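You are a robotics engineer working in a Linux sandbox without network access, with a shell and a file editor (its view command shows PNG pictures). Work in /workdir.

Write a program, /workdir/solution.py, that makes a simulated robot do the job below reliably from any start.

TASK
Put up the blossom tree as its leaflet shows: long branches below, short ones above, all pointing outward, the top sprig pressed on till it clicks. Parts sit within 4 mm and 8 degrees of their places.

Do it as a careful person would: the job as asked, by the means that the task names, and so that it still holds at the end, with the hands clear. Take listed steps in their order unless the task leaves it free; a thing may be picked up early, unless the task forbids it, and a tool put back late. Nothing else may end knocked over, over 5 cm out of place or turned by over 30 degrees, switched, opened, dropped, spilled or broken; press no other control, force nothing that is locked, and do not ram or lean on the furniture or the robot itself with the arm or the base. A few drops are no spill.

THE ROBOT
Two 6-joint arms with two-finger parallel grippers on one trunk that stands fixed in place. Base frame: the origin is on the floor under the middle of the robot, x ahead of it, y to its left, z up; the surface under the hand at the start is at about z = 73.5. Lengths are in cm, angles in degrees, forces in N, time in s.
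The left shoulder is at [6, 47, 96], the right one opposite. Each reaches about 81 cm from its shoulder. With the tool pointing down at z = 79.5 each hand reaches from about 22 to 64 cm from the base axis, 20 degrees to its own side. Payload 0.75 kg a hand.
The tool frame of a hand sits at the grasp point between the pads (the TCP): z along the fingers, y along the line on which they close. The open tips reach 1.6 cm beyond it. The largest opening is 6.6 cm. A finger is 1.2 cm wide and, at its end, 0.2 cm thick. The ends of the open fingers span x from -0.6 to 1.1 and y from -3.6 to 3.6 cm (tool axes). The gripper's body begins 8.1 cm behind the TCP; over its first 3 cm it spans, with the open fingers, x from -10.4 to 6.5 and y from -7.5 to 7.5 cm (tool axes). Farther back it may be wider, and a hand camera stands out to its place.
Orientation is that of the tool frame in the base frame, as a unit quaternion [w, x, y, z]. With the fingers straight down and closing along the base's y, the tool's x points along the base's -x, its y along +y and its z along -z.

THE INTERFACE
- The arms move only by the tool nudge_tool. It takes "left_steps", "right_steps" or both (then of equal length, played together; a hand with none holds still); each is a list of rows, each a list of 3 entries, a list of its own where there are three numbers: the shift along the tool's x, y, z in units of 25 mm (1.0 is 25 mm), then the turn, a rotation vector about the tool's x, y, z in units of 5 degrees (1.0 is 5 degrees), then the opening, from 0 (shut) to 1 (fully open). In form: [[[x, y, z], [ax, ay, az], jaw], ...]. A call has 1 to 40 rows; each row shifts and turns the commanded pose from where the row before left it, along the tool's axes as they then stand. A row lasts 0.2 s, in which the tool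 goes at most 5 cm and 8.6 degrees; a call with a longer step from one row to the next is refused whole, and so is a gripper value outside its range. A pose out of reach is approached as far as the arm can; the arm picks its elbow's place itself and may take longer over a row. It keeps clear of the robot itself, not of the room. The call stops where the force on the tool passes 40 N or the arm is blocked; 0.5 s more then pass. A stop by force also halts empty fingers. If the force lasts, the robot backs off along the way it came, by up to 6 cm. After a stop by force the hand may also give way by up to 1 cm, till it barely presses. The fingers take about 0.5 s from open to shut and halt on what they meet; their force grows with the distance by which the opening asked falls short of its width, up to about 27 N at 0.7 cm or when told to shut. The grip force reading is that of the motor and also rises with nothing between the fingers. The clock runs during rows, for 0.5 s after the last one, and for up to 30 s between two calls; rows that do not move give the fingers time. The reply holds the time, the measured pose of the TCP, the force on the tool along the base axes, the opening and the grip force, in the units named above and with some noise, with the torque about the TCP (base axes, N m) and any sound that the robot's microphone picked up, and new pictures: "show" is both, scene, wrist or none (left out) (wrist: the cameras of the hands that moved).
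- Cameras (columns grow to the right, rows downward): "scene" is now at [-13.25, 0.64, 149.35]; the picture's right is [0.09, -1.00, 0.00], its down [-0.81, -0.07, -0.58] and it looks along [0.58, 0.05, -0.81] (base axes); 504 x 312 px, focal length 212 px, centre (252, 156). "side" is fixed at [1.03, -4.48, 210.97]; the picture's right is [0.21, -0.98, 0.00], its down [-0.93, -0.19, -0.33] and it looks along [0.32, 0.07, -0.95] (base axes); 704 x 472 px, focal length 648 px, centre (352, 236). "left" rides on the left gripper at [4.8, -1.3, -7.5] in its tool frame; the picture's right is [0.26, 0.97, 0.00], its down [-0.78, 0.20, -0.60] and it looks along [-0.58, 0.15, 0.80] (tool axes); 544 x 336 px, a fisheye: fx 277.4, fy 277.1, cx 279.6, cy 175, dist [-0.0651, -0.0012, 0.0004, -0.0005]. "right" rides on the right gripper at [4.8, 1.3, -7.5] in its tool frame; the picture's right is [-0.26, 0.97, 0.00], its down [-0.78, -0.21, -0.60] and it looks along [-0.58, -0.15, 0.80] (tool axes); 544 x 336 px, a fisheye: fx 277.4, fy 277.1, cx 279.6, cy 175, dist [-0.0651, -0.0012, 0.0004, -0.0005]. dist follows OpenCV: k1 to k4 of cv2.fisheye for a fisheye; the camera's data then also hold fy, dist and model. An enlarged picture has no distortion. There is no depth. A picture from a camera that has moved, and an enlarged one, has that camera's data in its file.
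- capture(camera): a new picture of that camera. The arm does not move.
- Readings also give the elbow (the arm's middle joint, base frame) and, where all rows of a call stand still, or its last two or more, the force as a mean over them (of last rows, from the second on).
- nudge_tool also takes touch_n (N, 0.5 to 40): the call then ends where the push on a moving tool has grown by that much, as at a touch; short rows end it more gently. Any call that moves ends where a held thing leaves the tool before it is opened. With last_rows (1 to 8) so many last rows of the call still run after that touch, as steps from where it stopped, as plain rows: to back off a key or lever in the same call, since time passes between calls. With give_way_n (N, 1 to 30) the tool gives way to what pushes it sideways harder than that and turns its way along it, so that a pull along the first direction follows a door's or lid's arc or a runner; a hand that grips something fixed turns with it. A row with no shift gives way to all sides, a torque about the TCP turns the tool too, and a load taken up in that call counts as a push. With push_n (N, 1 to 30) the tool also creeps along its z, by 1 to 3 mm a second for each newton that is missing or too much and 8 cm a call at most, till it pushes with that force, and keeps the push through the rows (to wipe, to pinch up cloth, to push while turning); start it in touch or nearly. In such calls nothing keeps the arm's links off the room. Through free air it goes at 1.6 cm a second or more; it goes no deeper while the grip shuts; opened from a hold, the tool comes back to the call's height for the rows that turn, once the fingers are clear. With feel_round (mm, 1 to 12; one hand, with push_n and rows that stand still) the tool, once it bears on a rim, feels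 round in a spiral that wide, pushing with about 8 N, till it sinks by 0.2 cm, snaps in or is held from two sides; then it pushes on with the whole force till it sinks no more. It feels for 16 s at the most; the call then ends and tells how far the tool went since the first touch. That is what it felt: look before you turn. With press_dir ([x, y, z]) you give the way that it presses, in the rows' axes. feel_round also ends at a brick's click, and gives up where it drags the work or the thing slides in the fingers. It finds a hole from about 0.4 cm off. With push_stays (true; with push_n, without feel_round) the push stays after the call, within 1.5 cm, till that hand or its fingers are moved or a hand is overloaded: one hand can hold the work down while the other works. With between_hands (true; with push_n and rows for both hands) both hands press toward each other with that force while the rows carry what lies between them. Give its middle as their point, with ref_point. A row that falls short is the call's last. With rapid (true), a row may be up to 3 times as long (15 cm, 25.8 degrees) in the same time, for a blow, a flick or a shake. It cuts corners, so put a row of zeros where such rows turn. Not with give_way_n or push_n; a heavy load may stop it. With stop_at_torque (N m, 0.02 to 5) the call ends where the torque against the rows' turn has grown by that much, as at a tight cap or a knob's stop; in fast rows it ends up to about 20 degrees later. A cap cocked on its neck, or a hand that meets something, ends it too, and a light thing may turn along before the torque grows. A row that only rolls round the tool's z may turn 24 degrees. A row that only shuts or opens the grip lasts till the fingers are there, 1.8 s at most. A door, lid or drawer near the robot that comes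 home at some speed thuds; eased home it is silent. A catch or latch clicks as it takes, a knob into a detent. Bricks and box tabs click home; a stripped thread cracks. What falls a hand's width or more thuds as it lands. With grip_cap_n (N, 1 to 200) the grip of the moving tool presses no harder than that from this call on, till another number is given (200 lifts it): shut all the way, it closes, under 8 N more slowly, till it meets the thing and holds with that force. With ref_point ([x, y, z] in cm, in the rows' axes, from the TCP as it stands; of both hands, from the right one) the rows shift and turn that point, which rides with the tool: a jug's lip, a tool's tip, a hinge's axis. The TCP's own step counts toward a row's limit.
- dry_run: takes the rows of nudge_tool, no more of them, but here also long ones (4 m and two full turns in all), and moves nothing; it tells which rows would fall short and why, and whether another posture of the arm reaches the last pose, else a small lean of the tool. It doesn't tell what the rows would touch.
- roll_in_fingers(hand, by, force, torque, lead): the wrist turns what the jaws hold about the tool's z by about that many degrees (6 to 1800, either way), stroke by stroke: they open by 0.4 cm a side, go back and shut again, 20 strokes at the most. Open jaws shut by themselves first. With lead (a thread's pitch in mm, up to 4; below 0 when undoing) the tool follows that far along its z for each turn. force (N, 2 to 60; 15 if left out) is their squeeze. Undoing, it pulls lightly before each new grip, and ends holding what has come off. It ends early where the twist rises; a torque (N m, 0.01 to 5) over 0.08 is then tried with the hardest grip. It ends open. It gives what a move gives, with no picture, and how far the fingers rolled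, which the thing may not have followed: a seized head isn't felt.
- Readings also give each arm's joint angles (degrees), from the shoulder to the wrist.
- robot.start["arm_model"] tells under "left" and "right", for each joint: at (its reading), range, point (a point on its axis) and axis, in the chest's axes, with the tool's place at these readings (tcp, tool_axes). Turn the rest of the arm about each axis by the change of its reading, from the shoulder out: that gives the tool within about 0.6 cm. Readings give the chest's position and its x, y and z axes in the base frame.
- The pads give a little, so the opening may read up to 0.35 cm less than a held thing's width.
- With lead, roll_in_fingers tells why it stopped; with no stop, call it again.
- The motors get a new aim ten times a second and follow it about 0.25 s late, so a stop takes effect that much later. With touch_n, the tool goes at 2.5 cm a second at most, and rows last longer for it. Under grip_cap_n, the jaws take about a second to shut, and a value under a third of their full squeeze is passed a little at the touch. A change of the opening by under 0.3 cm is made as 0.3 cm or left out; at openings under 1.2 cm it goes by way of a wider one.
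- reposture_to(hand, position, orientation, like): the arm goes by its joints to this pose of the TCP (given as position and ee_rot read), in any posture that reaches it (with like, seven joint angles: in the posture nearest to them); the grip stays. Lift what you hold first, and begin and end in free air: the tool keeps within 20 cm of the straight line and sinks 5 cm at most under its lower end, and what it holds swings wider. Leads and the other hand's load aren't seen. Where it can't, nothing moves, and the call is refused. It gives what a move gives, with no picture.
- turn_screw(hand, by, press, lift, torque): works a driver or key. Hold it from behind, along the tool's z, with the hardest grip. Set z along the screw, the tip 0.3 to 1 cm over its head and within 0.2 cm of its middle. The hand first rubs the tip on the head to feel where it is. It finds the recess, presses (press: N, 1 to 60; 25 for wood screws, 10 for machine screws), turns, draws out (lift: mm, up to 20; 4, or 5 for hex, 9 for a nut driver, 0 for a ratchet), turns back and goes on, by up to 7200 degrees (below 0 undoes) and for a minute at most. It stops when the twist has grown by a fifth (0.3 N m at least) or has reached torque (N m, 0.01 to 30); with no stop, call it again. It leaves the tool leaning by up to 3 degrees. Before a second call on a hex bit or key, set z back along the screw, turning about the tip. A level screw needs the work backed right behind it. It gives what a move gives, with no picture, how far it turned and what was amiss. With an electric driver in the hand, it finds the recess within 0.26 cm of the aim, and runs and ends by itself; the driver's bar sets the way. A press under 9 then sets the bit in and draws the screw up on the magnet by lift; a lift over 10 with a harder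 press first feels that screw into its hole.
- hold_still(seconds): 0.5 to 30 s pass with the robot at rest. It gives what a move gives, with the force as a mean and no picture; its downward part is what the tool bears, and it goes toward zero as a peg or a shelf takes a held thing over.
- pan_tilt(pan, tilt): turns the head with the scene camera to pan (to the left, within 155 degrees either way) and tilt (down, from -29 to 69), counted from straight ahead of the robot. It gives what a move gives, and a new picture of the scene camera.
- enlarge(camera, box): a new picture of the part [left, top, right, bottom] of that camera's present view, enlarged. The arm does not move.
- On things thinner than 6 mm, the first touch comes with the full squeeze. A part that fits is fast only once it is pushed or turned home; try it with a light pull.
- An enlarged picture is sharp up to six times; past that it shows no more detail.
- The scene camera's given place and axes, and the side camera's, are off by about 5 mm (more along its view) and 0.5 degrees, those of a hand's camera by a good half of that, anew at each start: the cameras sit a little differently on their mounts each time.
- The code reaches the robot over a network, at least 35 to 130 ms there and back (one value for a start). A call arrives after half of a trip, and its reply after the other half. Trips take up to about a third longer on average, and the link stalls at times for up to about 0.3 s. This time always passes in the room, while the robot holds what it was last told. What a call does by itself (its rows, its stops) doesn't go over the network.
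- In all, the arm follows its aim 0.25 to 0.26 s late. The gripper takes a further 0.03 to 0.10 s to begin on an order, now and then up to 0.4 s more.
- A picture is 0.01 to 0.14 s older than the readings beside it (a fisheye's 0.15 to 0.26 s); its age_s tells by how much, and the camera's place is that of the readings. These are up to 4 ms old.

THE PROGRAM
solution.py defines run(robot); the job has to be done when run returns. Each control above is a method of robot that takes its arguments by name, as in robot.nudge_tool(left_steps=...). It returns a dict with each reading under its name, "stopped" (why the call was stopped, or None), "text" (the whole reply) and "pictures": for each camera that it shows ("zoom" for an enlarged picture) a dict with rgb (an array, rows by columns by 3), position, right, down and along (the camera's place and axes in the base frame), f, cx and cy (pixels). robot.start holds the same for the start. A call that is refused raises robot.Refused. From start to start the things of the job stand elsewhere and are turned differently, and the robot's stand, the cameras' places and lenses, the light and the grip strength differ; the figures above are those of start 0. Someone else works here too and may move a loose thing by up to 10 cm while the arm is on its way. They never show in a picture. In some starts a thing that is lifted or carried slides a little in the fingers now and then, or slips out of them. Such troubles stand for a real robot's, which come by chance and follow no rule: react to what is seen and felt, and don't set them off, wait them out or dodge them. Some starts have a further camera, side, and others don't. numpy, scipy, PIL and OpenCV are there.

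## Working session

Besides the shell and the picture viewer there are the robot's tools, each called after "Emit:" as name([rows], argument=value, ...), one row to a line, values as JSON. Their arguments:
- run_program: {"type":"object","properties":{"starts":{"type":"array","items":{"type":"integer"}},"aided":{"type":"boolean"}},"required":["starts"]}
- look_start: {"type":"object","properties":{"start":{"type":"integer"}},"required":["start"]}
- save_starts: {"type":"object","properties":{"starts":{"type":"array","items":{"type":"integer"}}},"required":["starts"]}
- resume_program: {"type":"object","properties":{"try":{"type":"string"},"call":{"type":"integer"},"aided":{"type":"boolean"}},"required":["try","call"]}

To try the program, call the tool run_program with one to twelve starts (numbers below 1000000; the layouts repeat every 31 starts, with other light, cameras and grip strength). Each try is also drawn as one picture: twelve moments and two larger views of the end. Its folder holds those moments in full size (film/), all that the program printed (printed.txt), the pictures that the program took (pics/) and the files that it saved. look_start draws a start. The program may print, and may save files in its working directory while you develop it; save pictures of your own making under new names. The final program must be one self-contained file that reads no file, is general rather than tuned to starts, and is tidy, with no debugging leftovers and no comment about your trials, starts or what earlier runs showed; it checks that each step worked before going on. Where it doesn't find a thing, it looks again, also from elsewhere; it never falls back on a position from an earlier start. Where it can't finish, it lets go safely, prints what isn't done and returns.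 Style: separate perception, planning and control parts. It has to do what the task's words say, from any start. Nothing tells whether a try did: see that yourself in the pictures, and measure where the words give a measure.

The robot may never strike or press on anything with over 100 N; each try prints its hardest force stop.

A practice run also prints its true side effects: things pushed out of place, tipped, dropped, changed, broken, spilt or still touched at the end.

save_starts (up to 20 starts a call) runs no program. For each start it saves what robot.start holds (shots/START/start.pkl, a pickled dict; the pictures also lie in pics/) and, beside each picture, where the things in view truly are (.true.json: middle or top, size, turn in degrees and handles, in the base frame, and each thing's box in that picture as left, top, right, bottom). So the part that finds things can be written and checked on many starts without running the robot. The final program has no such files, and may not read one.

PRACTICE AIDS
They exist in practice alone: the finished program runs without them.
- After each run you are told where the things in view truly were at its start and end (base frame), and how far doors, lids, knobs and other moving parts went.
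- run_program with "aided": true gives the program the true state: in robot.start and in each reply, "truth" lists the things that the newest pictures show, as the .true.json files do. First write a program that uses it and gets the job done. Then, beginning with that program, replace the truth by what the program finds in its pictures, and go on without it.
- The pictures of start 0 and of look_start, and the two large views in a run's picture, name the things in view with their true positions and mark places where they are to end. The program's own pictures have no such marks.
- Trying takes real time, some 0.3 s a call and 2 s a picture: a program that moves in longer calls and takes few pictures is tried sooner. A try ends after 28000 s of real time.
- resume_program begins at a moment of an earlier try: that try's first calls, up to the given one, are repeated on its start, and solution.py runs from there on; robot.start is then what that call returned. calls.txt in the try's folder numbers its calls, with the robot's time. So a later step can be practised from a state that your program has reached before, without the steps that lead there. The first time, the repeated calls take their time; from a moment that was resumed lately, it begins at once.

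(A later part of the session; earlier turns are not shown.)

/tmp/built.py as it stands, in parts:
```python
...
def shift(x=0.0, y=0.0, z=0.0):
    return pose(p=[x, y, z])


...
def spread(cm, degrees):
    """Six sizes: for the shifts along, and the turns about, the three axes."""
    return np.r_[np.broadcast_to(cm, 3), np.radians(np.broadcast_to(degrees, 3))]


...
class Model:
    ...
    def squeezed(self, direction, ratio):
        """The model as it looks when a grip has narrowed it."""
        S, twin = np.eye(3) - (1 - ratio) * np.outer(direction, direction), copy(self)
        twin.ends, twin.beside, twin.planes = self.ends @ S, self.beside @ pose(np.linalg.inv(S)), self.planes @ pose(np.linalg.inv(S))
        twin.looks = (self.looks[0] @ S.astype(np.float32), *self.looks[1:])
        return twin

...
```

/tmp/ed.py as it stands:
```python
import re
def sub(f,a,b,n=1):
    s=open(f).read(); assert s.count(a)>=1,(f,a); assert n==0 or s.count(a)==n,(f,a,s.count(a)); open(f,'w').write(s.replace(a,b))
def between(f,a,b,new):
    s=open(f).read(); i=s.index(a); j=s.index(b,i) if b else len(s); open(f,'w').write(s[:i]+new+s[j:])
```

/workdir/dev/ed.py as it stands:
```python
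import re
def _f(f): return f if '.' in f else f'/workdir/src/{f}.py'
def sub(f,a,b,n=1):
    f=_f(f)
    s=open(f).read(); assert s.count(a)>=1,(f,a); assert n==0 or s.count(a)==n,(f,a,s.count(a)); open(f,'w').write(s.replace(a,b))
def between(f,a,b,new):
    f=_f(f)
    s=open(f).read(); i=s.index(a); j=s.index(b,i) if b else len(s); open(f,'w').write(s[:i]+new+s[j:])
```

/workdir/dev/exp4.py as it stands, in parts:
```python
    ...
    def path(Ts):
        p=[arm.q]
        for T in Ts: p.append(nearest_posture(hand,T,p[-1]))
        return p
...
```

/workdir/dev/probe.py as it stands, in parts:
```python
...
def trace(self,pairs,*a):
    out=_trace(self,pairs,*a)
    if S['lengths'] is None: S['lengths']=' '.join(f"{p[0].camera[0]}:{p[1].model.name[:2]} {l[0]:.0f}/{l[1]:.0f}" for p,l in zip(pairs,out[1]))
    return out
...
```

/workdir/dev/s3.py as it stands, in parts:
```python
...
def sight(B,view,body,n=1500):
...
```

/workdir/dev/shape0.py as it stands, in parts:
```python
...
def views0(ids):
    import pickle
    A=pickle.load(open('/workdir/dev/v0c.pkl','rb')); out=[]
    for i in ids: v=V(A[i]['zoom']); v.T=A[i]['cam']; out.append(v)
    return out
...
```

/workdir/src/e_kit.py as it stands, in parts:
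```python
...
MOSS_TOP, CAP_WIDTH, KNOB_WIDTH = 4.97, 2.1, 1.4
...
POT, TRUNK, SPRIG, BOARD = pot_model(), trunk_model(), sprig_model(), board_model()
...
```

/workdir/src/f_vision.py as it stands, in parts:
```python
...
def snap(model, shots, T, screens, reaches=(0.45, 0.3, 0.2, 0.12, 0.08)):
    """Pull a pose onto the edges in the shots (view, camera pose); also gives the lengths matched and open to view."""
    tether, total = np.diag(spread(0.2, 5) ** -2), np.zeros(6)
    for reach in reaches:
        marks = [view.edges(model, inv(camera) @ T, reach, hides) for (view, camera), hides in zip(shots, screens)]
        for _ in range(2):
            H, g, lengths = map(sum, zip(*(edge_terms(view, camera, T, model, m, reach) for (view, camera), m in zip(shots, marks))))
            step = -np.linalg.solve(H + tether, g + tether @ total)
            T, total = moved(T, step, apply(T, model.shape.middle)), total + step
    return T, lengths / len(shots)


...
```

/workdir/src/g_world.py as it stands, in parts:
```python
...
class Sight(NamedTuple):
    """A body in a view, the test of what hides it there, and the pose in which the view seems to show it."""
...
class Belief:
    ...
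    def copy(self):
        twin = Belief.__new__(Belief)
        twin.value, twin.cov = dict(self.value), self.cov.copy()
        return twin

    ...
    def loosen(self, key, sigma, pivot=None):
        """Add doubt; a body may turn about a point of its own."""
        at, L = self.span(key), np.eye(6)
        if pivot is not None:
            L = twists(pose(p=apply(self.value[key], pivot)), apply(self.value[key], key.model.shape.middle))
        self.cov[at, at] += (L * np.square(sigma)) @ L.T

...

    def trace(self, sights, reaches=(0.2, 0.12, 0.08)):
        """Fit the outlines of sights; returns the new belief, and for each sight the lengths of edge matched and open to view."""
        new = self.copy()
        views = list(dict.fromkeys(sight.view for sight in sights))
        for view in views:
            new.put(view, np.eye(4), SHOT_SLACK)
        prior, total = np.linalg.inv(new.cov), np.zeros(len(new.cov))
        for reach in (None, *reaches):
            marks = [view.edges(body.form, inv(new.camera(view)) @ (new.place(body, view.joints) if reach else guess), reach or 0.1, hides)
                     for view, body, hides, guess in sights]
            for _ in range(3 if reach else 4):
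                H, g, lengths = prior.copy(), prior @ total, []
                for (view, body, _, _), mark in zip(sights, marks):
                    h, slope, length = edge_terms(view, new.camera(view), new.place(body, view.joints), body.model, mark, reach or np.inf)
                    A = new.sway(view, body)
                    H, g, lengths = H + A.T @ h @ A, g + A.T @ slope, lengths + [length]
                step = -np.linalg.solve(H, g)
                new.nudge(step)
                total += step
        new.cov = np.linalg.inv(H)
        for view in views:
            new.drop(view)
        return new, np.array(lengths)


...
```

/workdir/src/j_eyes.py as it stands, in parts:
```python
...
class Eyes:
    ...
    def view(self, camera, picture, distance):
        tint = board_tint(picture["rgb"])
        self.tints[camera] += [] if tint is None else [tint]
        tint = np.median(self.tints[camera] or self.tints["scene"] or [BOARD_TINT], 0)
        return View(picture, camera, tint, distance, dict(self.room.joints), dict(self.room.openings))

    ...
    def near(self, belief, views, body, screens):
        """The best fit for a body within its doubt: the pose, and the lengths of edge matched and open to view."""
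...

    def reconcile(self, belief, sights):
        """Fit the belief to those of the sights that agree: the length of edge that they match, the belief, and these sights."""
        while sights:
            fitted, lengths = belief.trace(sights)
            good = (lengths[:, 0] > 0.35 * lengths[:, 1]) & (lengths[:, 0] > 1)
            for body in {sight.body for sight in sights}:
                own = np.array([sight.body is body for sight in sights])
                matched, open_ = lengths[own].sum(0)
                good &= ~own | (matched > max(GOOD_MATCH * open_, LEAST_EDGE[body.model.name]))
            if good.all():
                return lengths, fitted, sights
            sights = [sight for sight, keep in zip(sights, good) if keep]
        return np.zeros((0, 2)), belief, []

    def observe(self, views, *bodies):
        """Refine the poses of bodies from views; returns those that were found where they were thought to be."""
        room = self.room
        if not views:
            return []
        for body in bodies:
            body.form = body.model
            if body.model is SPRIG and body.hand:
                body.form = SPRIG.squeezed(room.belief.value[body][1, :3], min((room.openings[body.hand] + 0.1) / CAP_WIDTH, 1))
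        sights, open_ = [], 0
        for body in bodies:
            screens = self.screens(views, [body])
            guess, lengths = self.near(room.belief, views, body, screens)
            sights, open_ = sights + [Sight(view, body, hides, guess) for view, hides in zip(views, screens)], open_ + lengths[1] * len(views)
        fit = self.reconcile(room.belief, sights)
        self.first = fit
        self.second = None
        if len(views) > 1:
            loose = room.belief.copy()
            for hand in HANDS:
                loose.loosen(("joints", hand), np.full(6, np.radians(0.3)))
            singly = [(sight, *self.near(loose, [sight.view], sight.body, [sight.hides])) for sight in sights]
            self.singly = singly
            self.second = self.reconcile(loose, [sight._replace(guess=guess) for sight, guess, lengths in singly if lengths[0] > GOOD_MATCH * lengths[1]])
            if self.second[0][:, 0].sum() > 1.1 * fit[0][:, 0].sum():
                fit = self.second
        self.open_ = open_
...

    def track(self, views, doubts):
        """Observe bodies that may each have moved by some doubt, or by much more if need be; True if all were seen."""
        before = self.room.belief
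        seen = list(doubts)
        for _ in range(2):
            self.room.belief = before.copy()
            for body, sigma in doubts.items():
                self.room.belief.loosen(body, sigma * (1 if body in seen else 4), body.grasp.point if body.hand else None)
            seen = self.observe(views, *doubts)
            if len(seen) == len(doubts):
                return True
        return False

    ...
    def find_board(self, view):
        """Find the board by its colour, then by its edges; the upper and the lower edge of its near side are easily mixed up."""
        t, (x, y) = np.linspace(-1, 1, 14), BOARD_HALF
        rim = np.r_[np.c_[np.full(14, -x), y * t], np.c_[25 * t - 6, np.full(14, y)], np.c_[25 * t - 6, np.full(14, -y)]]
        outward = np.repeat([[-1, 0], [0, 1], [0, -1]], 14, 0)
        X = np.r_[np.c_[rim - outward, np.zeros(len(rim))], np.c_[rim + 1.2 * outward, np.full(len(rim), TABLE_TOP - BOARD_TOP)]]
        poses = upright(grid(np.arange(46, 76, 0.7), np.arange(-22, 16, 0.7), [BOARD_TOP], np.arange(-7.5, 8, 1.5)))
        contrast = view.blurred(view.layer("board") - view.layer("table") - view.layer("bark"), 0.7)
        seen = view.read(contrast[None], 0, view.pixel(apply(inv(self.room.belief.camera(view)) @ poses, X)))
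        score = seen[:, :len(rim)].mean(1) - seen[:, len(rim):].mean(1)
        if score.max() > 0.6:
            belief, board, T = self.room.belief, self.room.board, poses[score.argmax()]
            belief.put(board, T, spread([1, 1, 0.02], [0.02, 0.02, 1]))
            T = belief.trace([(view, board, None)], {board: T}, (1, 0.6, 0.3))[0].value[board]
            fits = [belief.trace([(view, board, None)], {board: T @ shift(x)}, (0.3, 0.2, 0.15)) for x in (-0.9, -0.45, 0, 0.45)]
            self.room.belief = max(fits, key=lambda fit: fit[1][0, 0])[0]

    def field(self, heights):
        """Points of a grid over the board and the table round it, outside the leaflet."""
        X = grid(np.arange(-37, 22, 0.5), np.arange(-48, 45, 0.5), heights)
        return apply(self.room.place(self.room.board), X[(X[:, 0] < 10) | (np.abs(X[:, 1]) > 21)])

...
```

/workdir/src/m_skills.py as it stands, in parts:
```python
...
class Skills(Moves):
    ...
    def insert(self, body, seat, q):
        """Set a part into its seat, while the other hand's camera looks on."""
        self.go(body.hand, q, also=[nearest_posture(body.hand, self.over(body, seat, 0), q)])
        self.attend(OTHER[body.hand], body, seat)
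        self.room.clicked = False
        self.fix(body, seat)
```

```bash
cd /workdir && cat src/m_skills.py
```

```text
from l_plan import *

PARKED = {hand: inverse(hand, frame([30, 46 * SIDE[hand], 110], [0.2, 0, -1], [-1, 0, 0]))[0] for hand in HANDS}
IN_HAND, SLID = spread(0.1, 1.5), spread([0.6, 0.6, 0.05], [0.3, 0.3, 3])
PRESS_FORCES = (5, 9, 13, 17, 21, 25, 29)


def grip_force(model, grasp):
    """Blossoms, and the sprig's thin cap, are held lightly."""
    return LIGHT_GRIP if grasp.rough or model is SPRIG else FULL_GRIP


class Moves:
    """Moves the arms through the room, and the hands' cameras to where they see."""

    def __init__(self, robot):
        self.room = Room()
        self.robot = Link(robot, self.room)
        self.arms = {hand: Arm(self.robot, self.room, hand) for hand in HANDS}
        self.eyes, self.planner = Eyes(self.robot, self.room), Planner(self.room)

    def reach(self, hand, opening=0.0):
        room, load, bounds = self.room, self.room.load(hand), None
        span, A = room.belief.span(("joints", hand)), np.zeros((6, len(room.belief.cov)))
        A[:, span] = jacobian(hand, room.posture(hand), room.tool(hand)[:3, 3])
        margin = np.clip(2 * room.belief.doubt(A)[0] - 1.5, 0, 3)
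        if load:
            middle, edge = apply(room.belief.value[load], [load.model.shape.middle]), room.place(room.board)[0, 3] - BOARD_HALF[0]
            load, bounds = carry(room.belief.value[load], load.model.shape.balls), lambda T: apply(T, middle)[..., 0, 0] - edge + SAFE_GAP
        return Reach(hand, room.obstacles(hand), max(opening, room.openings[hand]), load, bounds, margin)

    def in_the_way(self, hand, postures):
        """Whether the other arm stands too near to these postures."""
        room, load = self.room, self.room.load(hand)
        load = load and carry(room.belief.value[load], load.model.shape.balls)
        return Reach(hand, room.limbs([OTHER[hand]]), FULL_OPENING, load).gap(np.array(postures), 5.0).min() < 3

    def route(self, hand, q, opening=0.0):
        arm = self.arms[hand]
        if arm.adrift:
            arm.anchor()
        return self.reach(hand, opening).route(arm.q, q)

    def run(self, hand, path, rest=1):
        """Follow a route; an arm that stalls on the way, as it may with a straight wrist, sets out anew."""
        arm, loaded, goal = self.arms[hand], self.room.load(hand), path[-1]
        for _ in range(3):
            arm.follow(path, 0.7 if loaded else 1.0, rest, corners=True)
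            self.room.belief.loosen(("joints", hand), np.full(6, np.radians(0.05) * min(travel(path[0], goal) / 30, 1)))
            if self.emptied(hand):
                raise Setback(f"the {loaded.model.name} has slipped out of the {hand} hand")
            if apart(arm.tool, forward(hand, goal))[0] < 2 and np.abs(arm.q - goal).max() < 0.3:
                return
            arm.adrift = True
            if abs(arm.q[4]) > 0.1 or not (path := self.route(hand, goal, arm.asked)):
                break
        raise Setback(f"the {hand} arm did not get where it was sent")

    def emptied(self, hand):
        return self.room.load(hand) and self.room.openings[hand] < 0.25

    def go(self, hand, q, opening=0.0, also=()):
        """Bring an arm to a posture; the other one is parked first if it stands in the way of it, or of the postures to come."""
        self.arms[hand].anchor()
        idle = not self.room.load(OTHER[hand])
        path = None if idle and self.in_the_way(hand, [q, *also]) else self.route(hand, q, opening)
        if path is None and idle:
            self.park(OTHER[hand])
            path = self.route(hand, q, opening)
        if path is None:
            raise Setback(f"the {hand} arm finds no free way")
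        self.run(hand, path)

    def park(self, hand):
        if travel(self.arms[hand].q, PARKED[hand]) > 5:
            path = self.route(hand, PARKED[hand])
            if path is None:
                raise Setback(f"the {hand} arm finds no way back")
            self.run(hand, path)

    def swing_aside(self):
        """Raise both hands from where they start, and swing them out of the view."""
        for hand, arm in self.arms.items():
            arm.anchor()
            raised = nearest_posture(hand, shift(z=max(0, 108 - arm.tool[2, 3])) @ arm.tool, arm.q)
            arm.follow([arm.q, raised, PARKED[hand]], corners=True)

    def retreat(self, hand):
        """Take a hand straight out of a tight spot: upward with a load, else the way its fingers point."""
        arm, load = self.arms[hand], self.room.load(hand)
        if not load and arm.asked == 0:
            arm.grip(self.room.openings[hand] + PLAY)
        reach = self.reach(hand)
        if reach.gap(arm.q) < 0.8:
            goals = [shift(z=LIFT) @ arm.tool, shift(z=LIFT / 2) @ arm.tool @ shift(z=-BACK / 2), arm.tool @ shift(z=-BACK)]
            paths = [line(hand, arm.q, goal) for goal in goals]
            gains = [reach.gap(path[1:]).mean() - 9 * (not in_range(path[-1], 2)) for path in paths] + np.eye(3)[0 if load else 2] * 0.3
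            if gains.max() > reach.gap(arm.q):
                arm.follow(paths[gains.argmax()], free=False)

    def face(self, hand, points, used, **options):
        """Bring a hand's camera to where it sees the points from a new side, which is added to those used."""
        room, arm = self.room, self.arms[hand]
        reach = self.reach(hand, FULL_OPENING)
        for q in reach.viewpoints(arm.q, points, room.obstacles(hand), used, **options):
            path = self.route(hand, q, FULL_OPENING)
            if path:
                arm.asked = FULL_OPENING if reach.gap(arm.q) > 1 else arm.asked
                self.run(hand, path, rest=2)
                used.append(unit(self.eyes.eye(hand)[:3, 3] - points.mean(0)))
                return True
        return False

    def marks(self, body):
        return apply(self.room.place(body), LANDMARKS[body.model.name])

    def shoot(self, cameras, centre, radius):
        return [view for camera in cameras for view in self.eyes.shoot(camera, centre, radius)]

    def picture(self, cameras, body):
        shape = body.model.shape
        return self.shoot(cameras, self.room.middle(body), 0.5 * (shape.high - shape.low).max() + 2.5)


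class Skills(Moves):
    """Picks parts up, passes them from hand to hand, lays them down, and sets them in."""

    def come_up(self, hand, body, grasp, q):
        """Go to a posture a little way off a thing, and come up to it under the camera's eye."""
        room, arm, pads = self.room, self.arms[hand], apply(inv(grasp.tool), grasp.point)
        arm.asked = grasp.width + PLAY
        self.go(hand, q, arm.asked, [nearest_posture(hand, room.place(body) @ grasp.tool, q)])
        views = self.picture([hand] + [body.hand] * bool(body.hand), body)
        if not self.eyes.track(views, {body: spread(0.2, 1.5)}) and max(self.eyes.presence(views, body, paint) for paint in (None, "bloom")) < 0.5:
            raise Setback(f"the {body.model.name} is not where it was")
        goal = room.place(body) @ grasp.tool
        far, angle = apart(arm.tool, goal @ shift(z=-BACK), pads)
        if far > 1.5 or angle > 12:
            raise Setback(f"the {body.model.name} has moved")
        arm.slide(goal @ shift(z=-2.4))
        arm.settle(goal @ shift(z=-2.4), -goal[:3, 2], pads, 0.2)
        arm.slide(goal, free=False, slack=0.8)

    def poke(self, pick):
        """Push a lying part along with the fingertips; where it really ends has to be seen afterwards."""
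        arm, body = self.arms[pick.hand], pick.body
        body.sure = False
        self.come_up(pick.hand, body, pick.grasp, pick.posture)
        arm.slide(pose(p=pick.stroke) @ arm.tool, 0.4, free=False, slack=2.0)
        self.room.belief.put(body, pick.end, spread([2, 2, 0.3], [10, 10, 25]))
        arm.slide(arm.tool @ shift(z=-BACK), 1.0, free=False, slack=2.0)

    def fetch(self, hand, body, grasp, q, gently=False):
        """Come up to a thing and shut the fingers on it; a gentle grip that keeps ending too wide will do as a rough one."""
        room, arm = self.room, self.arms[hand]
        self.come_up(hand, body, grasp, q)
        held = arm.pinch(LIGHT_GRIP if gently else grip_force(body.model, grasp))
        widest = max(grasp.width, KNOB_WIDTH - 0.2) + 0.25 if gently else grasp.width + 0.6
        if gently and held >= widest and len(self.planner.missed(body)) > 1:
            grasp = grasp._replace(width=held, rough=True)
        if not (0.4 < held if grasp.rough else 0.45 * grasp.width < held < widest):
            self.let_go(hand, grasp)
            raise Setback(f"the fingers missed the {body.model.name}")
        if not body.hand:
            room.belief.value[body] = pose(p=-arm.tool[:3, 1] * apply(inv(arm.tool) @ room.place(body), grasp.point)[1]) @ room.place(body)
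        room.belief.hand_to(body, hand, room.joints)
        room.belief.loosen(body, spread(0.3, 8) if grasp.rough else spread(0.15, 4), grasp.point)
        body.grasp, body.failures = grasp, 0

    def let_go(self, hand, grasp):
        arm = self.arms[hand]
        if body := self.room.load(hand):
            self.room.belief.hand_to(body, None, self.room.joints)
        arm.grip(grasp.width + PLAY)
        arm.slide(arm.tool @ shift(z=-BACK), 1.0, free=False, slack=2.0)

    def squeeze(self, body):
        self.arms[body.hand].grip(0, grip_force(body.model, body.grasp))

    def draw_out(self, body):
        """Ease a lightly held peg out of its hole; held off its axis it would wedge, so then it is rocked on the way."""
        room, hand, name = self.room, body.hand, body.model.name
        arm, start, axis = self.arms[hand], room.place(body), unit(np.cross(UP, body.grasp.point)) * (norm(body.grasp.point[:2]) > 0.5)
        sway = 0.25 * norm(axis) * unit((arm.tool[:3, 3] - SHOULDER[hand]) * [1, 1, 0])
        try:
            for heights in np.linspace(0, DEPTH[name] + 1.4, 121 if axis.any() else 11)[1:].reshape(5, -1):
                phases = 2 * np.pi * np.linspace(0, 1, len(heights) + 1)[1:]
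                rocked = [moved(np.eye(4), np.r_[height * UP, axis * np.radians(2 + 3 * np.sin(2 * phase))], TIPS[name] + UP)
                          for height, phase in zip(heights, phases)]
                tools = [pose(p=sway * np.sin(3 * phase)) @ start @ T @ inv(room.belief.value[body]) for T, phase in zip(rocked, phases)]
                arm.glide(along(hand, arm.q, tools), tools[-1], 1.3, free=False)
            self.squeeze(body)
            self.measure(body)
            if room.plugged(body):
                raise Setback(f"the {name} sticks in its hole")
        except Setback:
            if room.plugged(body):
                arm.relax()
                body.sure = False
                self.let_go(hand, body.grasp)
            raise

    def pick_up(self, pick):
        arm, body, plugged = self.arms[pick.hand], pick.body, self.room.plugged(pick.body)
        self.planner.misses.append((self.room.middle(body), pick.grasp.site))
        body.sure = False
        self.fetch(pick.hand, body, pick.grasp, pick.posture, gently=plugged)
        if plugged:
            self.draw_out(body)
        else:
            arm.slide(shift(z=LIFT) @ arm.tool, 0.8, rest=2, free=False, slack=1.5)
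            self.measure(body)
        self.planner.misses.pop()

    def measure(self, body):
        """Learn how a part lies in the hand: with that hand's camera, and with the other's if that is not enough."""
        hand, used = body.hand, []
        for attempt in range(4):
            if self.emptied(hand):
                break
            helped = attempt > 0 and self.face(OTHER[hand], self.marks(body), used, rise=(0, 80))
            if attempt > 0 and not helped:
                self.go(hand, self.planner.waiting_place(body))
            body.sure = self.eyes.track(self.picture([OTHER[hand]] * helped + [hand, "scene"], body), {body: IN_HAND})
            if body.sure:
                return
        raise Setback(f"the {body.model.name} can't be made out in the hand")

    def hand_over(self, body, grasp, offered, poised):
        giver, taker, given = body.hand, OTHER[body.hand], body.grasp
        self.go(giver, offered)
        self.fetch(taker, body, grasp, nearest_posture(taker, self.room.place(body) @ grasp.tool @ shift(z=-BACK), poised))
        body.sure = False
        self.let_go(giver, given)
        if not self.eyes.track(self.picture([giver, taker, "scene"], body), {body: 2 * IN_HAND}):
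            self.measure(body)
        body.sure = True

    def lay_down(self, body):
        room, hand = self.room, body.hand
        self.go(hand, self.planner.resting_place(body))
        self.eyes.track(self.picture([hand, "scene"], body), {body: IN_HAND})
        arm, fingers = self.arms[hand], carry(room.tool(hand), gripper(body.grasp.width + PLAY).balls)
        drop = min(room.floor_gap(body.model, room.place(body)[None])[0], (fingers[:, 2] - fingers[:, 3]).min() - BOARD_TOP)
        arm.slide(shift(z=-drop) @ arm.tool, free=False, slack=LIFT)
        body.sure = False
        self.let_go(hand, body.grasp)

    def slide_tree(self, pick, move):
        """Slide the pot over the board, holding it by the trunk; the soft arm trails, and is led on by as much."""
        room, arm = self.room, self.arms[pick.hand]
        seat, height = inv(room.place(room.pot)) @ room.place(room.trunk), room.place(room.pot)[2, 3]
        self.fetch(pick.hand, room.trunk, pick.grasp, pick.posture)
        try:
            goal = move @ arm.tool
            arm.slide(goal, 0.4, free=False, slack=4.0)
            arm.slide(pose(p=(goal - arm.tool)[:3, 3] * [0.8, 0.8, 0]) @ goal, 0.4, free=False, slack=6.0)
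        finally:
            arm.relax()
            self.let_go(pick.hand, pick.grasp)
            pot = room.place(room.trunk) @ inv(seat)
            room.belief.put(room.pot, upright([[*pot[:2, 3], height, yaw_of(pot)]])[0], SLID)
            room.belief.tie(room.trunk, room.pot, seat, STANDING)
        if not self.eyes.track(self.picture([pick.hand, "scene"], room.trunk), dict.fromkeys([room.trunk, room.pot], STANDING)):
            raise Setback("the tree is not where it was slid to")

    def over(self, body, seat, height):
        """The tool pose that holds a part at that height over its seat."""
        return self.room.place(self.room.host(body.model)) @ seat @ shift(z=height) @ inv(self.room.belief.value[body])

    def offset(self, body, seat):
        """Where a part's tip is, from where it will be once the part is seated."""
        tip = TIPS[body.model.name]
        return apply(inv(self.room.place(self.room.host(body.model)) @ seat) @ self.room.place(body), tip) - tip

    def mouth(self, body, seat):
        return apply(self.room.place(self.room.host(body.model)) @ seat, TIPS[body.model.name]) + DEPTH[body.model.name] * UP

    def compare(self, body, seat):
        """Look at a part and its seat together, with all cameras; True if both were seen."""
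        views = self.shoot([*HANDS, "scene"], self.mouth(body, seat) + UP, 10 if body.model is TRUNK else 6.5)
        if body.hand is None:
            return self.eyes.track_in_seat(views, body, seat)
        return self.eyes.track(views, {body: IN_HAND, self.room.host(body.model): STANDING})

    def attend(self, watcher, body, seat):
        """Move a hand's camera about until a part and its seat are seen together; if they aren't, the arms' offsets are in doubt too."""
        mouth = self.mouth(body, seat)
        points, used = mouth + np.outer([-0.8, 0.2, 1.2, 2.2, 3.2][body.model is TRUNK:], UP), [unit(self.eyes.eye(OTHER[watcher])[:3, 3] - mouth)]
        for _ in range(3):
            self.face(watcher, points, used, distance=(14, 22), rise=(10, 50))
            if self.compare(body, seat):
                return
        for hand in HANDS:
            self.room.belief.loosen(("joints", hand), np.full(6, np.radians(0.5)))
        raise Setback(f"the {body.model.name} and its seat can't be made out together")

    def enter(self, body, seat):
        """From over its seat, lower a part's tip into the mouth; True if it went in."""
        arm, depth = self.arms[body.hand], DEPTH[body.model.name]
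        high = self.over(body, seat, depth + 0.7)
        far, angle = apart(arm.tool, high)
        if far > 2.5 or angle > 12:
            raise Setback(f"the {body.model.name} or its seat has moved")
        arm.slide(high, 0.4, slack=2.0)
        if not self.compare(body, seat):
            self.attend(OTHER[body.hand], body, seat)
        low = self.over(body, seat, depth + 0.3)
        arm.slide(low, 0.4, slack=2.0)
        arm.settle(low, UP, apply(self.room.belief.value[body], TIPS[body.model.name]), 0.07)
        for deep in (0.7, 1.2):
            arm.slide(self.over(body, seat, depth - deep), 0.3, rest=2, free=False, slack=2.0)
            self.compare(body, seat)
            if self.inside(body, seat, 0.3, 0.35) or not self.inside(body, seat, 0.1, 0.2):
                break
        return self.inside(body, seat, 0.3, 0.35)

    def inside(self, body, seat, deep, wide):
        """Whether a part's tip is that deep under the mouth of its seat, and within that distance of its axis."""
        offset = self.offset(body, seat)
        return offset[2] < DEPTH[body.model.name] - deep and norm(offset[:2]) < wide

    def push_home(self, body, seat):
        for height in (-0.15, -0.4, -0.7):
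            self.arms[body.hand].slide(self.over(body, seat, height), 0.3, rest=2, free=False, slack=3.0)
            if self.offset(body, seat)[2] < 0.2:
                return
            self.compare(body, seat)

    def press(self, body, seat):
        """Press the sprig down, harder step by step and keeping it straight, till it clicks."""
        arm, goal, lean = self.arms[body.hand], self.over(body, seat, 0), np.zeros(6)
        tip = self.room.place(body)[:3, 3]
        for force in PRESS_FORCES:
            sunk = -self.offset(body, seat)[2]
            if self.room.clicked or sunk > 0.7:
                break
            if force > LIGHT_GRIP:
                arm.grip(0, 1.2 * force)
            straight = nearest_posture(body.hand, shift(z=-sunk) @ goal, arm.q)
            lean += 0.7 * (straight - arm.q)
            arm.follow([arm.q, straight + lean], rest=3, free=False, force=(tip, -force * UP))
        arm.relax((tip, -2 * UP))

    def part_from(self, body, seat):
        """Let go of a part that stands in its seat; one that doesn't is lifted clear, so that it won't drag the tree along."""
        arm, rise = self.arms[body.hand], DEPTH[body.model.name] + HOVER + 0.4 - self.offset(body, seat)[2]
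        if rise > 0.6 and not self.inside(body, seat, 0.6, 0.8):
            with suppress(Setback):
                arm.slide(shift(z=rise) @ arm.tool, 0.3, rest=2, free=False, slack=2.0)
            self.compare(body, seat)
        if self.inside(body, seat, 0.0, 0.8):
            body.sure, body.failures = False, 0
            self.let_go(body.hand, body.grasp)

    def fix(self, body, seat):
        """Bring a held part into its seat and home, let go of it, and see that it sits."""
        room, hand = self.room, body.hand
        try:
            if not self.inside(body, seat, 0.3, 0.8) and not any(self.enter(body, seat) for _ in range(4)):
                raise Setback(f"the {body.model.name} does not go in")
            self.push_home(body, seat)
            if body.model is SPRIG and self.inside(body, seat, 0.6, 0.4):
                self.press(body, seat)
        finally:
            self.part_from(body, seat)
        if body.hand:
            raise Setback(f"the {body.model.name} does not go down")
        if not self.compare(body, seat):
            self.attend(OTHER[hand], body, seat)
        body.sure = True
        room.book()
        if room.lodging(body):
            raise Setback(f"the {body.model.name} is not home yet")

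    def revisit(self, body, watcher):
        """See whether, and how deep, a part sits in the seat where it was last."""
        try:
            self.attend(watcher, body, self.room.lodging(body).seat)
        except Setback:
            body.failures += 1
            if body.failures > 2:
                self.room.forget(body)
            raise
        body.sure = True
        self.room.book()

    def push_in(self, pick):
        """Grip a part that stands out of its seat, and bring it home."""
        seat = self.room.lodging(pick.body).seat
        pick.body.sure = False
        self.fetch(pick.hand, pick.body, pick.grasp, pick.posture)
        self.fix(pick.body, seat)

    def insert(self, body, seat, q):
        """Set a part into its seat, while the other hand's camera looks on."""
        self.go(body.hand, q, also=[nearest_posture(body.hand, self.over(body, seat, 0), q)])
        self.attend(OTHER[body.hand], body, seat)
        self.room.clicked = False
        self.fix(body, seat)
```

```bash
cd /workdir && cat > dev/q.py <<'EOF'
import sys; sys.path.insert(0,'/workdir/dev')
from ed import *
between('j_eyes','    def reconcile(self','    def track(self, views, doubts)','''    def reconcile(self, belief, sights):
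        """Fit the belief to those of the sights that agree: the length of edge that they match, the belief, and these sights."""
        while sights:
            fitted, lengths = belief.trace(sights)
            good = (lengths[:, 0] > 0.35 * lengths[:, 1]) & (lengths[:, 0] > 1)
            for body in {sight.body for sight in sights}:
                own = np.array([sight.body is body for sight in sights])
                matched, open_ = lengths[own].sum(0)
                good &= ~own | (matched > max(GOOD_MATCH * open_, LEAST_EDGE[body.model.name]))
            if good.all():
                return lengths[:, 0].sum(), fitted, sights
            sights = [sight for sight, keep in zip(sights, good) if keep]
        return 0.0, belief, []

    def reconcile_singly(self, sights):
        """The same where the arms may stand farther off than thought, so that each camera has to find the things by itself."""
        belief = self.room.belief.copy()
        for hand in HANDS:
            belief.loosen(("joints", hand), np.full(6, np.radians(0.3)))
        fits = [(sight, *self.near(belief, [sight.view], sight.body, [sight.hides])) for sight in sights]
        return self.reconcile(belief, [sight._replace(guess=T) for sight, T, (matched, open_) in fits if matched > GOOD_MATCH * open_])

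    def observe(self, views, *bodies):
        """Refine the poses of bodies from views; returns those that were found where they were thought to be."""
        room, sights, open_ = self.room, [], 0.0
        if not views:
            return []
        for body in bodies:
            body.form = body.model
            if body.model is SPRIG and body.hand:
                body.form = SPRIG.squeezed(room.belief.value[body][1, :3], min((room.openings[body.hand] + 0.1) / CAP_WIDTH, 1))
        for body in bodies:
            screens = self.screens(views, [body])
            guess, lengths = self.near(room.belief, views, body, screens)
            sights += [Sight(view, body, hides, guess) for view, hides in zip(views, screens)]
            open_ += lengths[1] * len(views)
        fit = self.reconcile(room.belief, sights)
        if len(views) > 1 and fit[0] < GOOD_MATCH * open_:
            second = self.reconcile_singly(sights)
            fit = second if second[0] > max(1.1 * fit[0], GOOD_MATCH * open_) else fit
        room.belief = fit[1]
        return [body for body in bodies if any(sight.body is body for sight in fit[2])]

''')
between('j_eyes','            belief, board, T = self.room.belief, self.room.board, poses[score.argmax()]','    def field(','''            T = self.fit_board(view, poses[score.argmax()], (1, 0.6, 0.3))[0].value[self.room.board]
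            fits = [self.fit_board(view, T @ shift(x), (0.3, 0.2, 0.15)) for x in (-0.9, -0.45, 0, 0.45)]
            self.room.belief = max(fits, key=lambda fit: fit[1][0, 0])[0]

    def fit_board(self, view, T, reaches):
        belief = self.room.belief.copy()
        belief.put(self.room.board, T, spread([1, 1, 0.02], [0.02, 0.02, 1]))
        return belief.trace([Sight(view, self.room.board, None, T)], reaches)

''')
sub('g_world','''    def trace(self, sights, reaches=(0.2, 0.12, 0.08)):
        """Fit the outlines of sights; returns the new belief, and for each sight the lengths of edge matched and open to view."""''',
'''    def trace(self, sights, reaches=(None, 0.2, 0.12, 0.08)):
        """Fit outlines to the edges within each reach in turn; with no reach, to the edges at the sights' guesses.

        Returns the new belief, and for each sight the lengths of edge matched and open to view."""''')
sub('g_world','for reach in (None, *reaches):','for reach in reaches:')
EOF
dev/py dev/q.py && grep -n "def snap" -A22 src/f_vision.py && grep -n "def edge_terms" -A25 src/f_vision.py && cat dev/probe.py
```

```text
173:def snap(model, shots, T, screens, reaches=(0.45, 0.3, 0.2, 0.12, 0.08)):
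174-    """Pull a pose onto the edges in the shots (view, camera pose); also gives the lengths matched and open to view."""
175-    tether, total = np.diag(spread(0.2, 5) ** -2), np.zeros(6)
176-    for reach in reaches:
177-        marks = [view.edges(model, inv(camera) @ T, reach, hides) for (view, camera), hides in zip(shots, screens)]
178-        for _ in range(2):
179-            H, g, lengths = map(sum, zip(*(edge_terms(view, camera, T, model, m, reach) for (view, camera), m in zip(shots, marks))))
180-            step = -np.linalg.solve(H + tether, g + tether @ total)
181-            T, total = moved(T, step, apply(T, model.shape.middle)), total + step
182-    return T, lengths / len(shots)
183-
184-
185-def agreement(model, shots, T, blur, paint=None):
186-    """How well (cm2) the colours in the shots, or just one, suit the model at each pose of a stack."""
187-    points, layers, weights = model.looks
188-    total = np.zeros(len(T))
189-    for view, camera in shots:
190-        for first in range(0, len(T), 2000):
191-            M = (inv(camera) @ T[first:first + 2000]).astype(np.float32)
192-            toward = -(apply(M, [model.shape.middle]) @ M[:, :3, :3])[:, 0]
193-            side = (toward @ model.SIDES.T).argmax(1)
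194-            X = points[side] @ np.swapaxes(M[:, :3, :3], 1, 2) + M[:, None, :3, 3]
195-            uv = view.centre.astype(np.float32) + np.float32(view.f) * X[..., :2] / np.maximum(X[..., 2:], 1)
160:def edge_terms(view, camera, T, model, marks, reach):
161-    """Normal equations for the thing's pose from the edge points found; and the lengths (cm) matched and open to view."""
162-    X, edge, normal, found, open_ = marks
163-    Y = apply(inv(camera) @ T, X)
164-    miss = ((view.pixel(Y) - edge) * normal).sum(1) * Y[:, 2] / view.f
165-    slope = np.c_[normal, -(normal * Y[:, :2]).sum(1) / Y[:, 2]] @ camera[:3, :3].T
166-    J = np.c_[slope, np.cross((X - model.shape.middle) @ T[:3, :3].T, slope)]
167-    length, blur = EDGE_SPACING / view.scale, 1 / view.scale
168-    weight = found * length / (0.02 ** 2 + (0.3 * blur) ** 2) / (1 + (miss / max(0.4 * reach, 0.8 * blur)) ** 2) ** 2
169-    matched = found & open_ & (np.abs(miss) < max(CLOSE_ENOUGH, 0.8 * blur))
170-    return (J.T * weight) @ J, (J.T * weight) @ miss, length * np.array([matched.sum(), open_.sum()])
171-
172-
173-def snap(model, shots, T, screens, reaches=(0.45, 0.3, 0.2, 0.12, 0.08)):
174-    """Pull a pose onto the edges in the shots (view, camera pose); also gives the lengths matched and open to view."""
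175-    tether, total = np.diag(spread(0.2, 5) ** -2), np.zeros(6)
176-    for reach in reaches:
177-        marks = [view.edges(model, inv(camera) @ T, reach, hides) for (view, camera), hides in zip(shots, screens)]
178-        for _ in range(2):
179-            H, g, lengths = map(sum, zip(*(edge_terms(view, camera, T, model, m, reach) for (view, camera), m in zip(shots, marks))))
180-            step = -np.linalg.solve(H + tether, g + tether @ total)
181-            T, total = moved(T, step, apply(T, model.shape.middle)), total + step
182-    return T, lengths / len(shots)
183-
184-
185-def agreement(model, shots, T, blur, paint=None):
# instrumentation for practice runs: log file, overlays, checkpoints
import sys,os,time,pickle,io,traceback
import numpy as np, cv2
import n_job as K
from n_job import *
np.set_printoptions(precision=2,suppress=True,linewidth=200)
CENTRE={'long':[5.3,0,2.35],'short':[2.95,-.3,2.2],'sprig':[0,0,3.6],'trunk':[0,0,8.35],'pot':[0,0,2.7]}
S=dict(calls=0,t=0,n=0,truth=None,lengths=None,depth=0,reply=None)
def tilt_of(T): return np.degrees(np.arccos(np.clip(T[2, 2], -1, 1)))
def log(*a):
    with open('log.txt','a') as f: print(f"[{S['calls']} {S['t']:.0f}s]"+' '*S['depth'],*a,file=f)
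class Spy:
    def __init__(s,robot): s._r=robot; s.start=robot.start; s.Refused=robot.Refused
    def __getattr__(s,name):
        def call(**k):
            try: r=getattr(s._r,name)(**k)
            except s.Refused as e: S['calls']+=1; log('!! refused',name,e); raise
            S['calls']+=1; S['t']=r.get('time_s',S['t'])
            if r.get('truth'): S['truth']=r['truth']['things'] if isinstance(r['truth'],dict) else r['truth']
            if 'time_s' in r and name!='enlarge': S['reply']=r
            odd=[l for l in r['text'].splitlines() if l.startswith('heard')]
            if r['stopped'] or any('heard' in l for l in odd): log('!!',name,r['stopped'],' | '.join(odd)[:300])
            return r
        return call
def draw(v,T,model,im=None,col=(255,0,255)):
    if im is None: im=v.smooth[:,:,::-1].astype(np.uint8).copy()
    X=model.outline(inv(T)[:3,3],3/v.scale)[0]; Y=apply(T,X); Y=Y[Y[:,2]>3]
    for u in v.pixel(Y): cv2.circle(im,(int(round(u[0])),int(round(u[1]))),0,col,-1)
    return im
def overlay(room,views,bodies,good,tag,poses=None):
    ims=[]
    for v in views:
        im=v.smooth[:,:,::-1].astype(np.uint8).copy()
        for b in bodies:
            if room.known(b): draw(v,inv(room.belief.camera(v))@room.belief.place(b,v.joints),b.model,im,(255,0,255) if b in good else (255,255,0))
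        ims.append(im if len(views)==1 and v.camera=='scene' else cv2.resize(im,(int(im.shape[1]*440/im.shape[0]),440),interpolation=cv2.INTER_AREA))
    if ims: os.makedirs('ov',exist_ok=True); cv2.imwrite(f"ov/{S['calls']:04d}_{tag}.jpg",np.hstack(ims),[cv2.IMWRITE_JPEG_QUALITY,88])
def versus(body,T):
    if not S['truth']: return ''
    c=apply(T,CENTRE[body.model.name]); ts=[t for t in S['truth'] if body.model.name in t['name']]
    if not ts: return ''
    t=min(ts,key=lambda t:norm(c-t['centre'])); return f"truth d{c-t['centre']} tilt {tilt_of(T):.1f}|{t['tilt']} yaw {yaw_of(T):.1f}|{t['yaw']}"
_trace=Belief.trace
def trace(self,pairs,*a):
    out=_trace(self,pairs,*a)
    if S['lengths'] is None: S['lengths']=' '.join(f"{p[0].camera[0]}:{p[1].model.name[:2]} {l[0]:.0f}/{l[1]:.0f}" for p,l in zip(pairs,out[1]))
    return out
Belief.trace=trace
_vinit=View.__init__
def vinit(self,*a): _vinit(self,*a); self.args=a
View.__init__=vinit
def frozen(eyes,*a):
    f=io.BytesIO(); P(f).dump((eyes.room,a)); return f.getvalue()
def dump(state,views,tag):
    if S.get('offline'): return
    os.makedirs('dump',exist_ok=True)
    pickle.dump((state,[({**v.args[0],'rgb':cv2.imencode('.png',v.args[0]['rgb'])[1]},*v.args[1:]) for v in views]),open(f"dump/{S['calls']:04d}_{tag}.pkl",'wb'))
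def undump(file):
    class U(pickle.Unpickler):
        def persistent_load(s,k): return MODELS[k]
    state,views=pickle.load(open(file,'rb')); room,a=U(io.BytesIO(state)).load(); E=Eyes.__new__(Eyes); E.room=room; S['offline']=True
    return E,[View({**v[0],'rgb':cv2.imdecode(v[0]['rgb'],1)},*v[1:]) for v in views],a
_observe=Eyes.observe
def observe(self,views,*bodies):
    R=self.room; before=[R.place(b) for b in bodies]; S['lengths']=None; state=frozen(self,*bodies); out=_observe(self,views,*bodies)
    if len(out)<len(bodies) and not S.get('quiet'): dump(state,views,'lost')
    if not S.get('quiet'):
        log('obs',S['lengths'],'->',' '.join(f"{b.model.name} {apart(R.place(b),T,b.model.shape.middle)[0]:.2f}cm {apart(R.place(b),T)[1]:.1f}d {versus(b,R.place(b))}" if b in out else f'{b.model.name} LOST' for b,T in zip(bodies,before)))
        overlay(R,views,bodies,out,'_'.join(b.model.name for b in bodies))
    return out
Eyes.observe=observe
_find=Eyes.find_parts
def find_parts(self,views,*a,**k):
    R=self.room; old=[b for b in R.parts if b.sure]; dump(frozen(self,*a),views,'parts'); S['quiet']=True; _find(self,views,*a,**k); S['quiet']=False; new=[b for b in R.parts if b not in old or not b.sure]
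    log('parts',' '.join(f"{b.model.name[:2]}{R.middle(b).round().astype(int)[:2]}/{tilt_of(R.place(b)):.0f}{'' if b.sure else '?'}" for b in (new if not a else [b for b in new if norm(R.middle(b)-a[0])<10])),f'sure {sum(b.sure for b in R.parts)} of {len(R.parts)}')
    overlay(R,views,R.parts+([] if a else [R.pot,R.trunk]),[b for b in R.parts if b.sure],'parts')
Eyes.find_parts=find_parts
def short(a):
    if isinstance(a,Body): return a.model.name
    if isinstance(a,Model): return a.name
    if isinstance(a,Grasp): return f'site{a.site}'+'R'*a.rough
    if isinstance(a,Pick): return f'{short(a.body)} {a.hand} {short(a.grasp)} cost {a.cost:.1f}'
    if isinstance(a,set): return str([m.name for m in a])
    if isinstance(a,np.ndarray): return str(np.degrees(a).round().astype(int)) if a.shape==(6,) else ''
    return f'{a:.1f}' if isinstance(a,float) else str(a) if isinstance(a,(str,int,np.integer)) else ''
def traced(cls,*names):
    for name in names:
        def wrap_(f,name=name):
            def g(self,*a,**k):
                log(name,*[short(x) for x in a]); S['depth']+=1
                try: return f(self,*a,**k)
                finally: S['depth']-=1
            return g
        if hasattr(cls,name): setattr(cls,name,wrap_(getattr(cls,name)))
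_settle=Arm.settle
def settle(self,goal,away,point,*a,**k):
    e=apart(self.tool,goal,point); n=S['calls']; _settle(self,goal,away,point,*a,**k); f=apart(self.tool,goal,point); log(f"settle {e[0]:.2f} {e[1]:.1f}d -> {f[0]:.2f} {f[1]:.1f}d in {S['calls']-n}")
Arm.settle=settle
_slide=Arm.slide
def slide(self,goal,*a,**k):
    try: _slide(self,goal,*a,**k)
    finally:
        e=apart(self.tool,goal)
        if e[0]>.45 or sys._getframe(1).f_code.co_name=='come_up' and 'free' in k: log('slide',sys._getframe(1).f_code.co_name,apply(inv(goal),self.tool[:3,3]),f'{e[1]:.1f}d F',S['reply'][self.hand+'_ft_force'])
Arm.slide=slide
_grip=Arm.grip
def grip(self,opening,*a,**k):
    out=_grip(self,opening,*a,**k)
    if opening==0: log('shut',self.hand,out,S['reply'][self.hand+'_gripper_force'])
    return out
Arm.grip=grip
_compare=Skills.compare
def compare(self,body,seat):
    out=_compare(self,body,seat); R=self.room; d=inv(R.place(R.host(body.model))@seat)@R.place(body)
    log('offset',self.offset(body,seat),np.degrees(rotvec(d[:3,:3])).round(1),'F',body.hand and S['reply'][body.hand+'_ft_force']); return out
Skills.compare=compare
_follow=Arm.follow
def follow(self,*a,**k):
    _follow(self,*a,**k)
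    if k.get('force'): log('press',k['force'][1][2],'F',S['reply'][self.hand+'_ft_force'],self.tool[:3,3])
Arm.follow=follow
_init=Setback.__init__
def init(self,*a): _init(self,*a); log('SETBACK',*a)
Setback.__init__=init
for _n in ('best_put','takes','seats','endangered'):
    def _w(f,n=_n):
        def g(self,*a,**k):
            t=time.process_time(); o=f(self,*a,**k)
            if n!='endangered' or o: log(n,f'{o[0]:.1f}' if n=='best_put' else f'{o.min():.1f}' if n=='takes' else [(b.model.name,self.room.middle(b).round()) for b in o] if n=='endangered' else np.array([x[0] for x in o])[:4])
            return o
        return g
    setattr(Planner,_n,_w(getattr(Planner,_n)))
MODELS={m.name:m for m in (POT,TRUNK,SPRIG,BOARD,LONG,SHORT)}
class P(pickle.Pickler):
    def persistent_id(s,o): return o.name if isinstance(o,Model) else 'robot' if type(o) is Link else None
def save(job,tag=''):
    job.eyes.lenses={c:{**l,'rgb':np.zeros(l['rgb'].shape[:2]+(0,))} for c,l in job.eyes.lenses.items()}
    os.makedirs('ck',exist_ok=True); P(open(f"ck/{S['calls']}.pkl",'wb')).dump(job)
def restore(file,robot=None):
    link=robot and Link(Spy(robot),None)
    class U(pickle.Unpickler):
        def persistent_load(s,k): return link if k=='robot' else MODELS[k]
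    S['calls']=int(os.path.basename(file)[:-4]); J=U(open(file,'rb')).load()
    if link: link.room=J.room
    J.planner.misses=[m for m in J.planner.misses if isinstance(m,tuple)]
    return J
_command=Arm.command
def command(self,aims,pace=1.0,rest=0,**k):
    b=(self.aim.copy(),self.read.copy(),self.extra.copy(),S['t'])
    try: return _command(self,aims,pace,rest,**k)
    finally:
        F=S['reply'][self.hand+'_ft_force']
        if norm(F)>16: log('force',self.hand,F,sys._getframe(2).f_code.co_name)
        with open('cmds.pkl','ab') as f: pickle.dump(dict(hand=self.hand,aims=np.array(aims),aim0=b[0],read0=b[1],extra=b[2],t0=b[3],read=self.read.copy(),t=S['t'],call=S['calls'],rest=rest,by=sys._getframe(1).f_code.co_name,force=F),f)
Arm.command=command
_anchor=Arm.anchor
def anchor(self): log('anchor',self.hand,np.degrees(self.extra)); _anchor(self)
Arm.anchor=anchor
traced(Moves,'park','retreat'); traced(Skills,'part_from','pick_up','measure','hand_over','insert','lay_down','fix','enter','draw_out','push_in','slide_tree','revisit','poke'); Planner.pokes_left=12; Planner.dead_ends=0; Job.recounts=0; traced(Job,'survey','inspect','search','stand_clear')
_advance=Job.advance
def advance(self): save(self); log('---- step',short(self.room.due()),f'cpu {time.process_time():.0f}'); _advance(self)
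Job.advance=advance
def main(robot,resume=None,prepare=None):
    t0=time.time(); J=restore(resume,robot) if resume else Job(Spy(robot)); J.surveyed=False
    try:
        if not resume: J.swing_aside()
        if prepare: prepare(J)
        J.work(); print('DONE')
    except (Impasse,Setback) as e: print('Giving up',e); J.give_up()
    except Exception as e: log(traceback.format_exc()); print(repr(e))
    save(J); R=J.room
    print('off',' '.join('%.2f/%.1f'%(apart(T,PLACES[k][1])[0],tilt_of(T) if k==7 else apart(T,PLACES[k][1])[1]) for k,T in sorted(R.mounted.items())),'cpu',round(time.process_time()),'wall',round(time.time()-t0))
```

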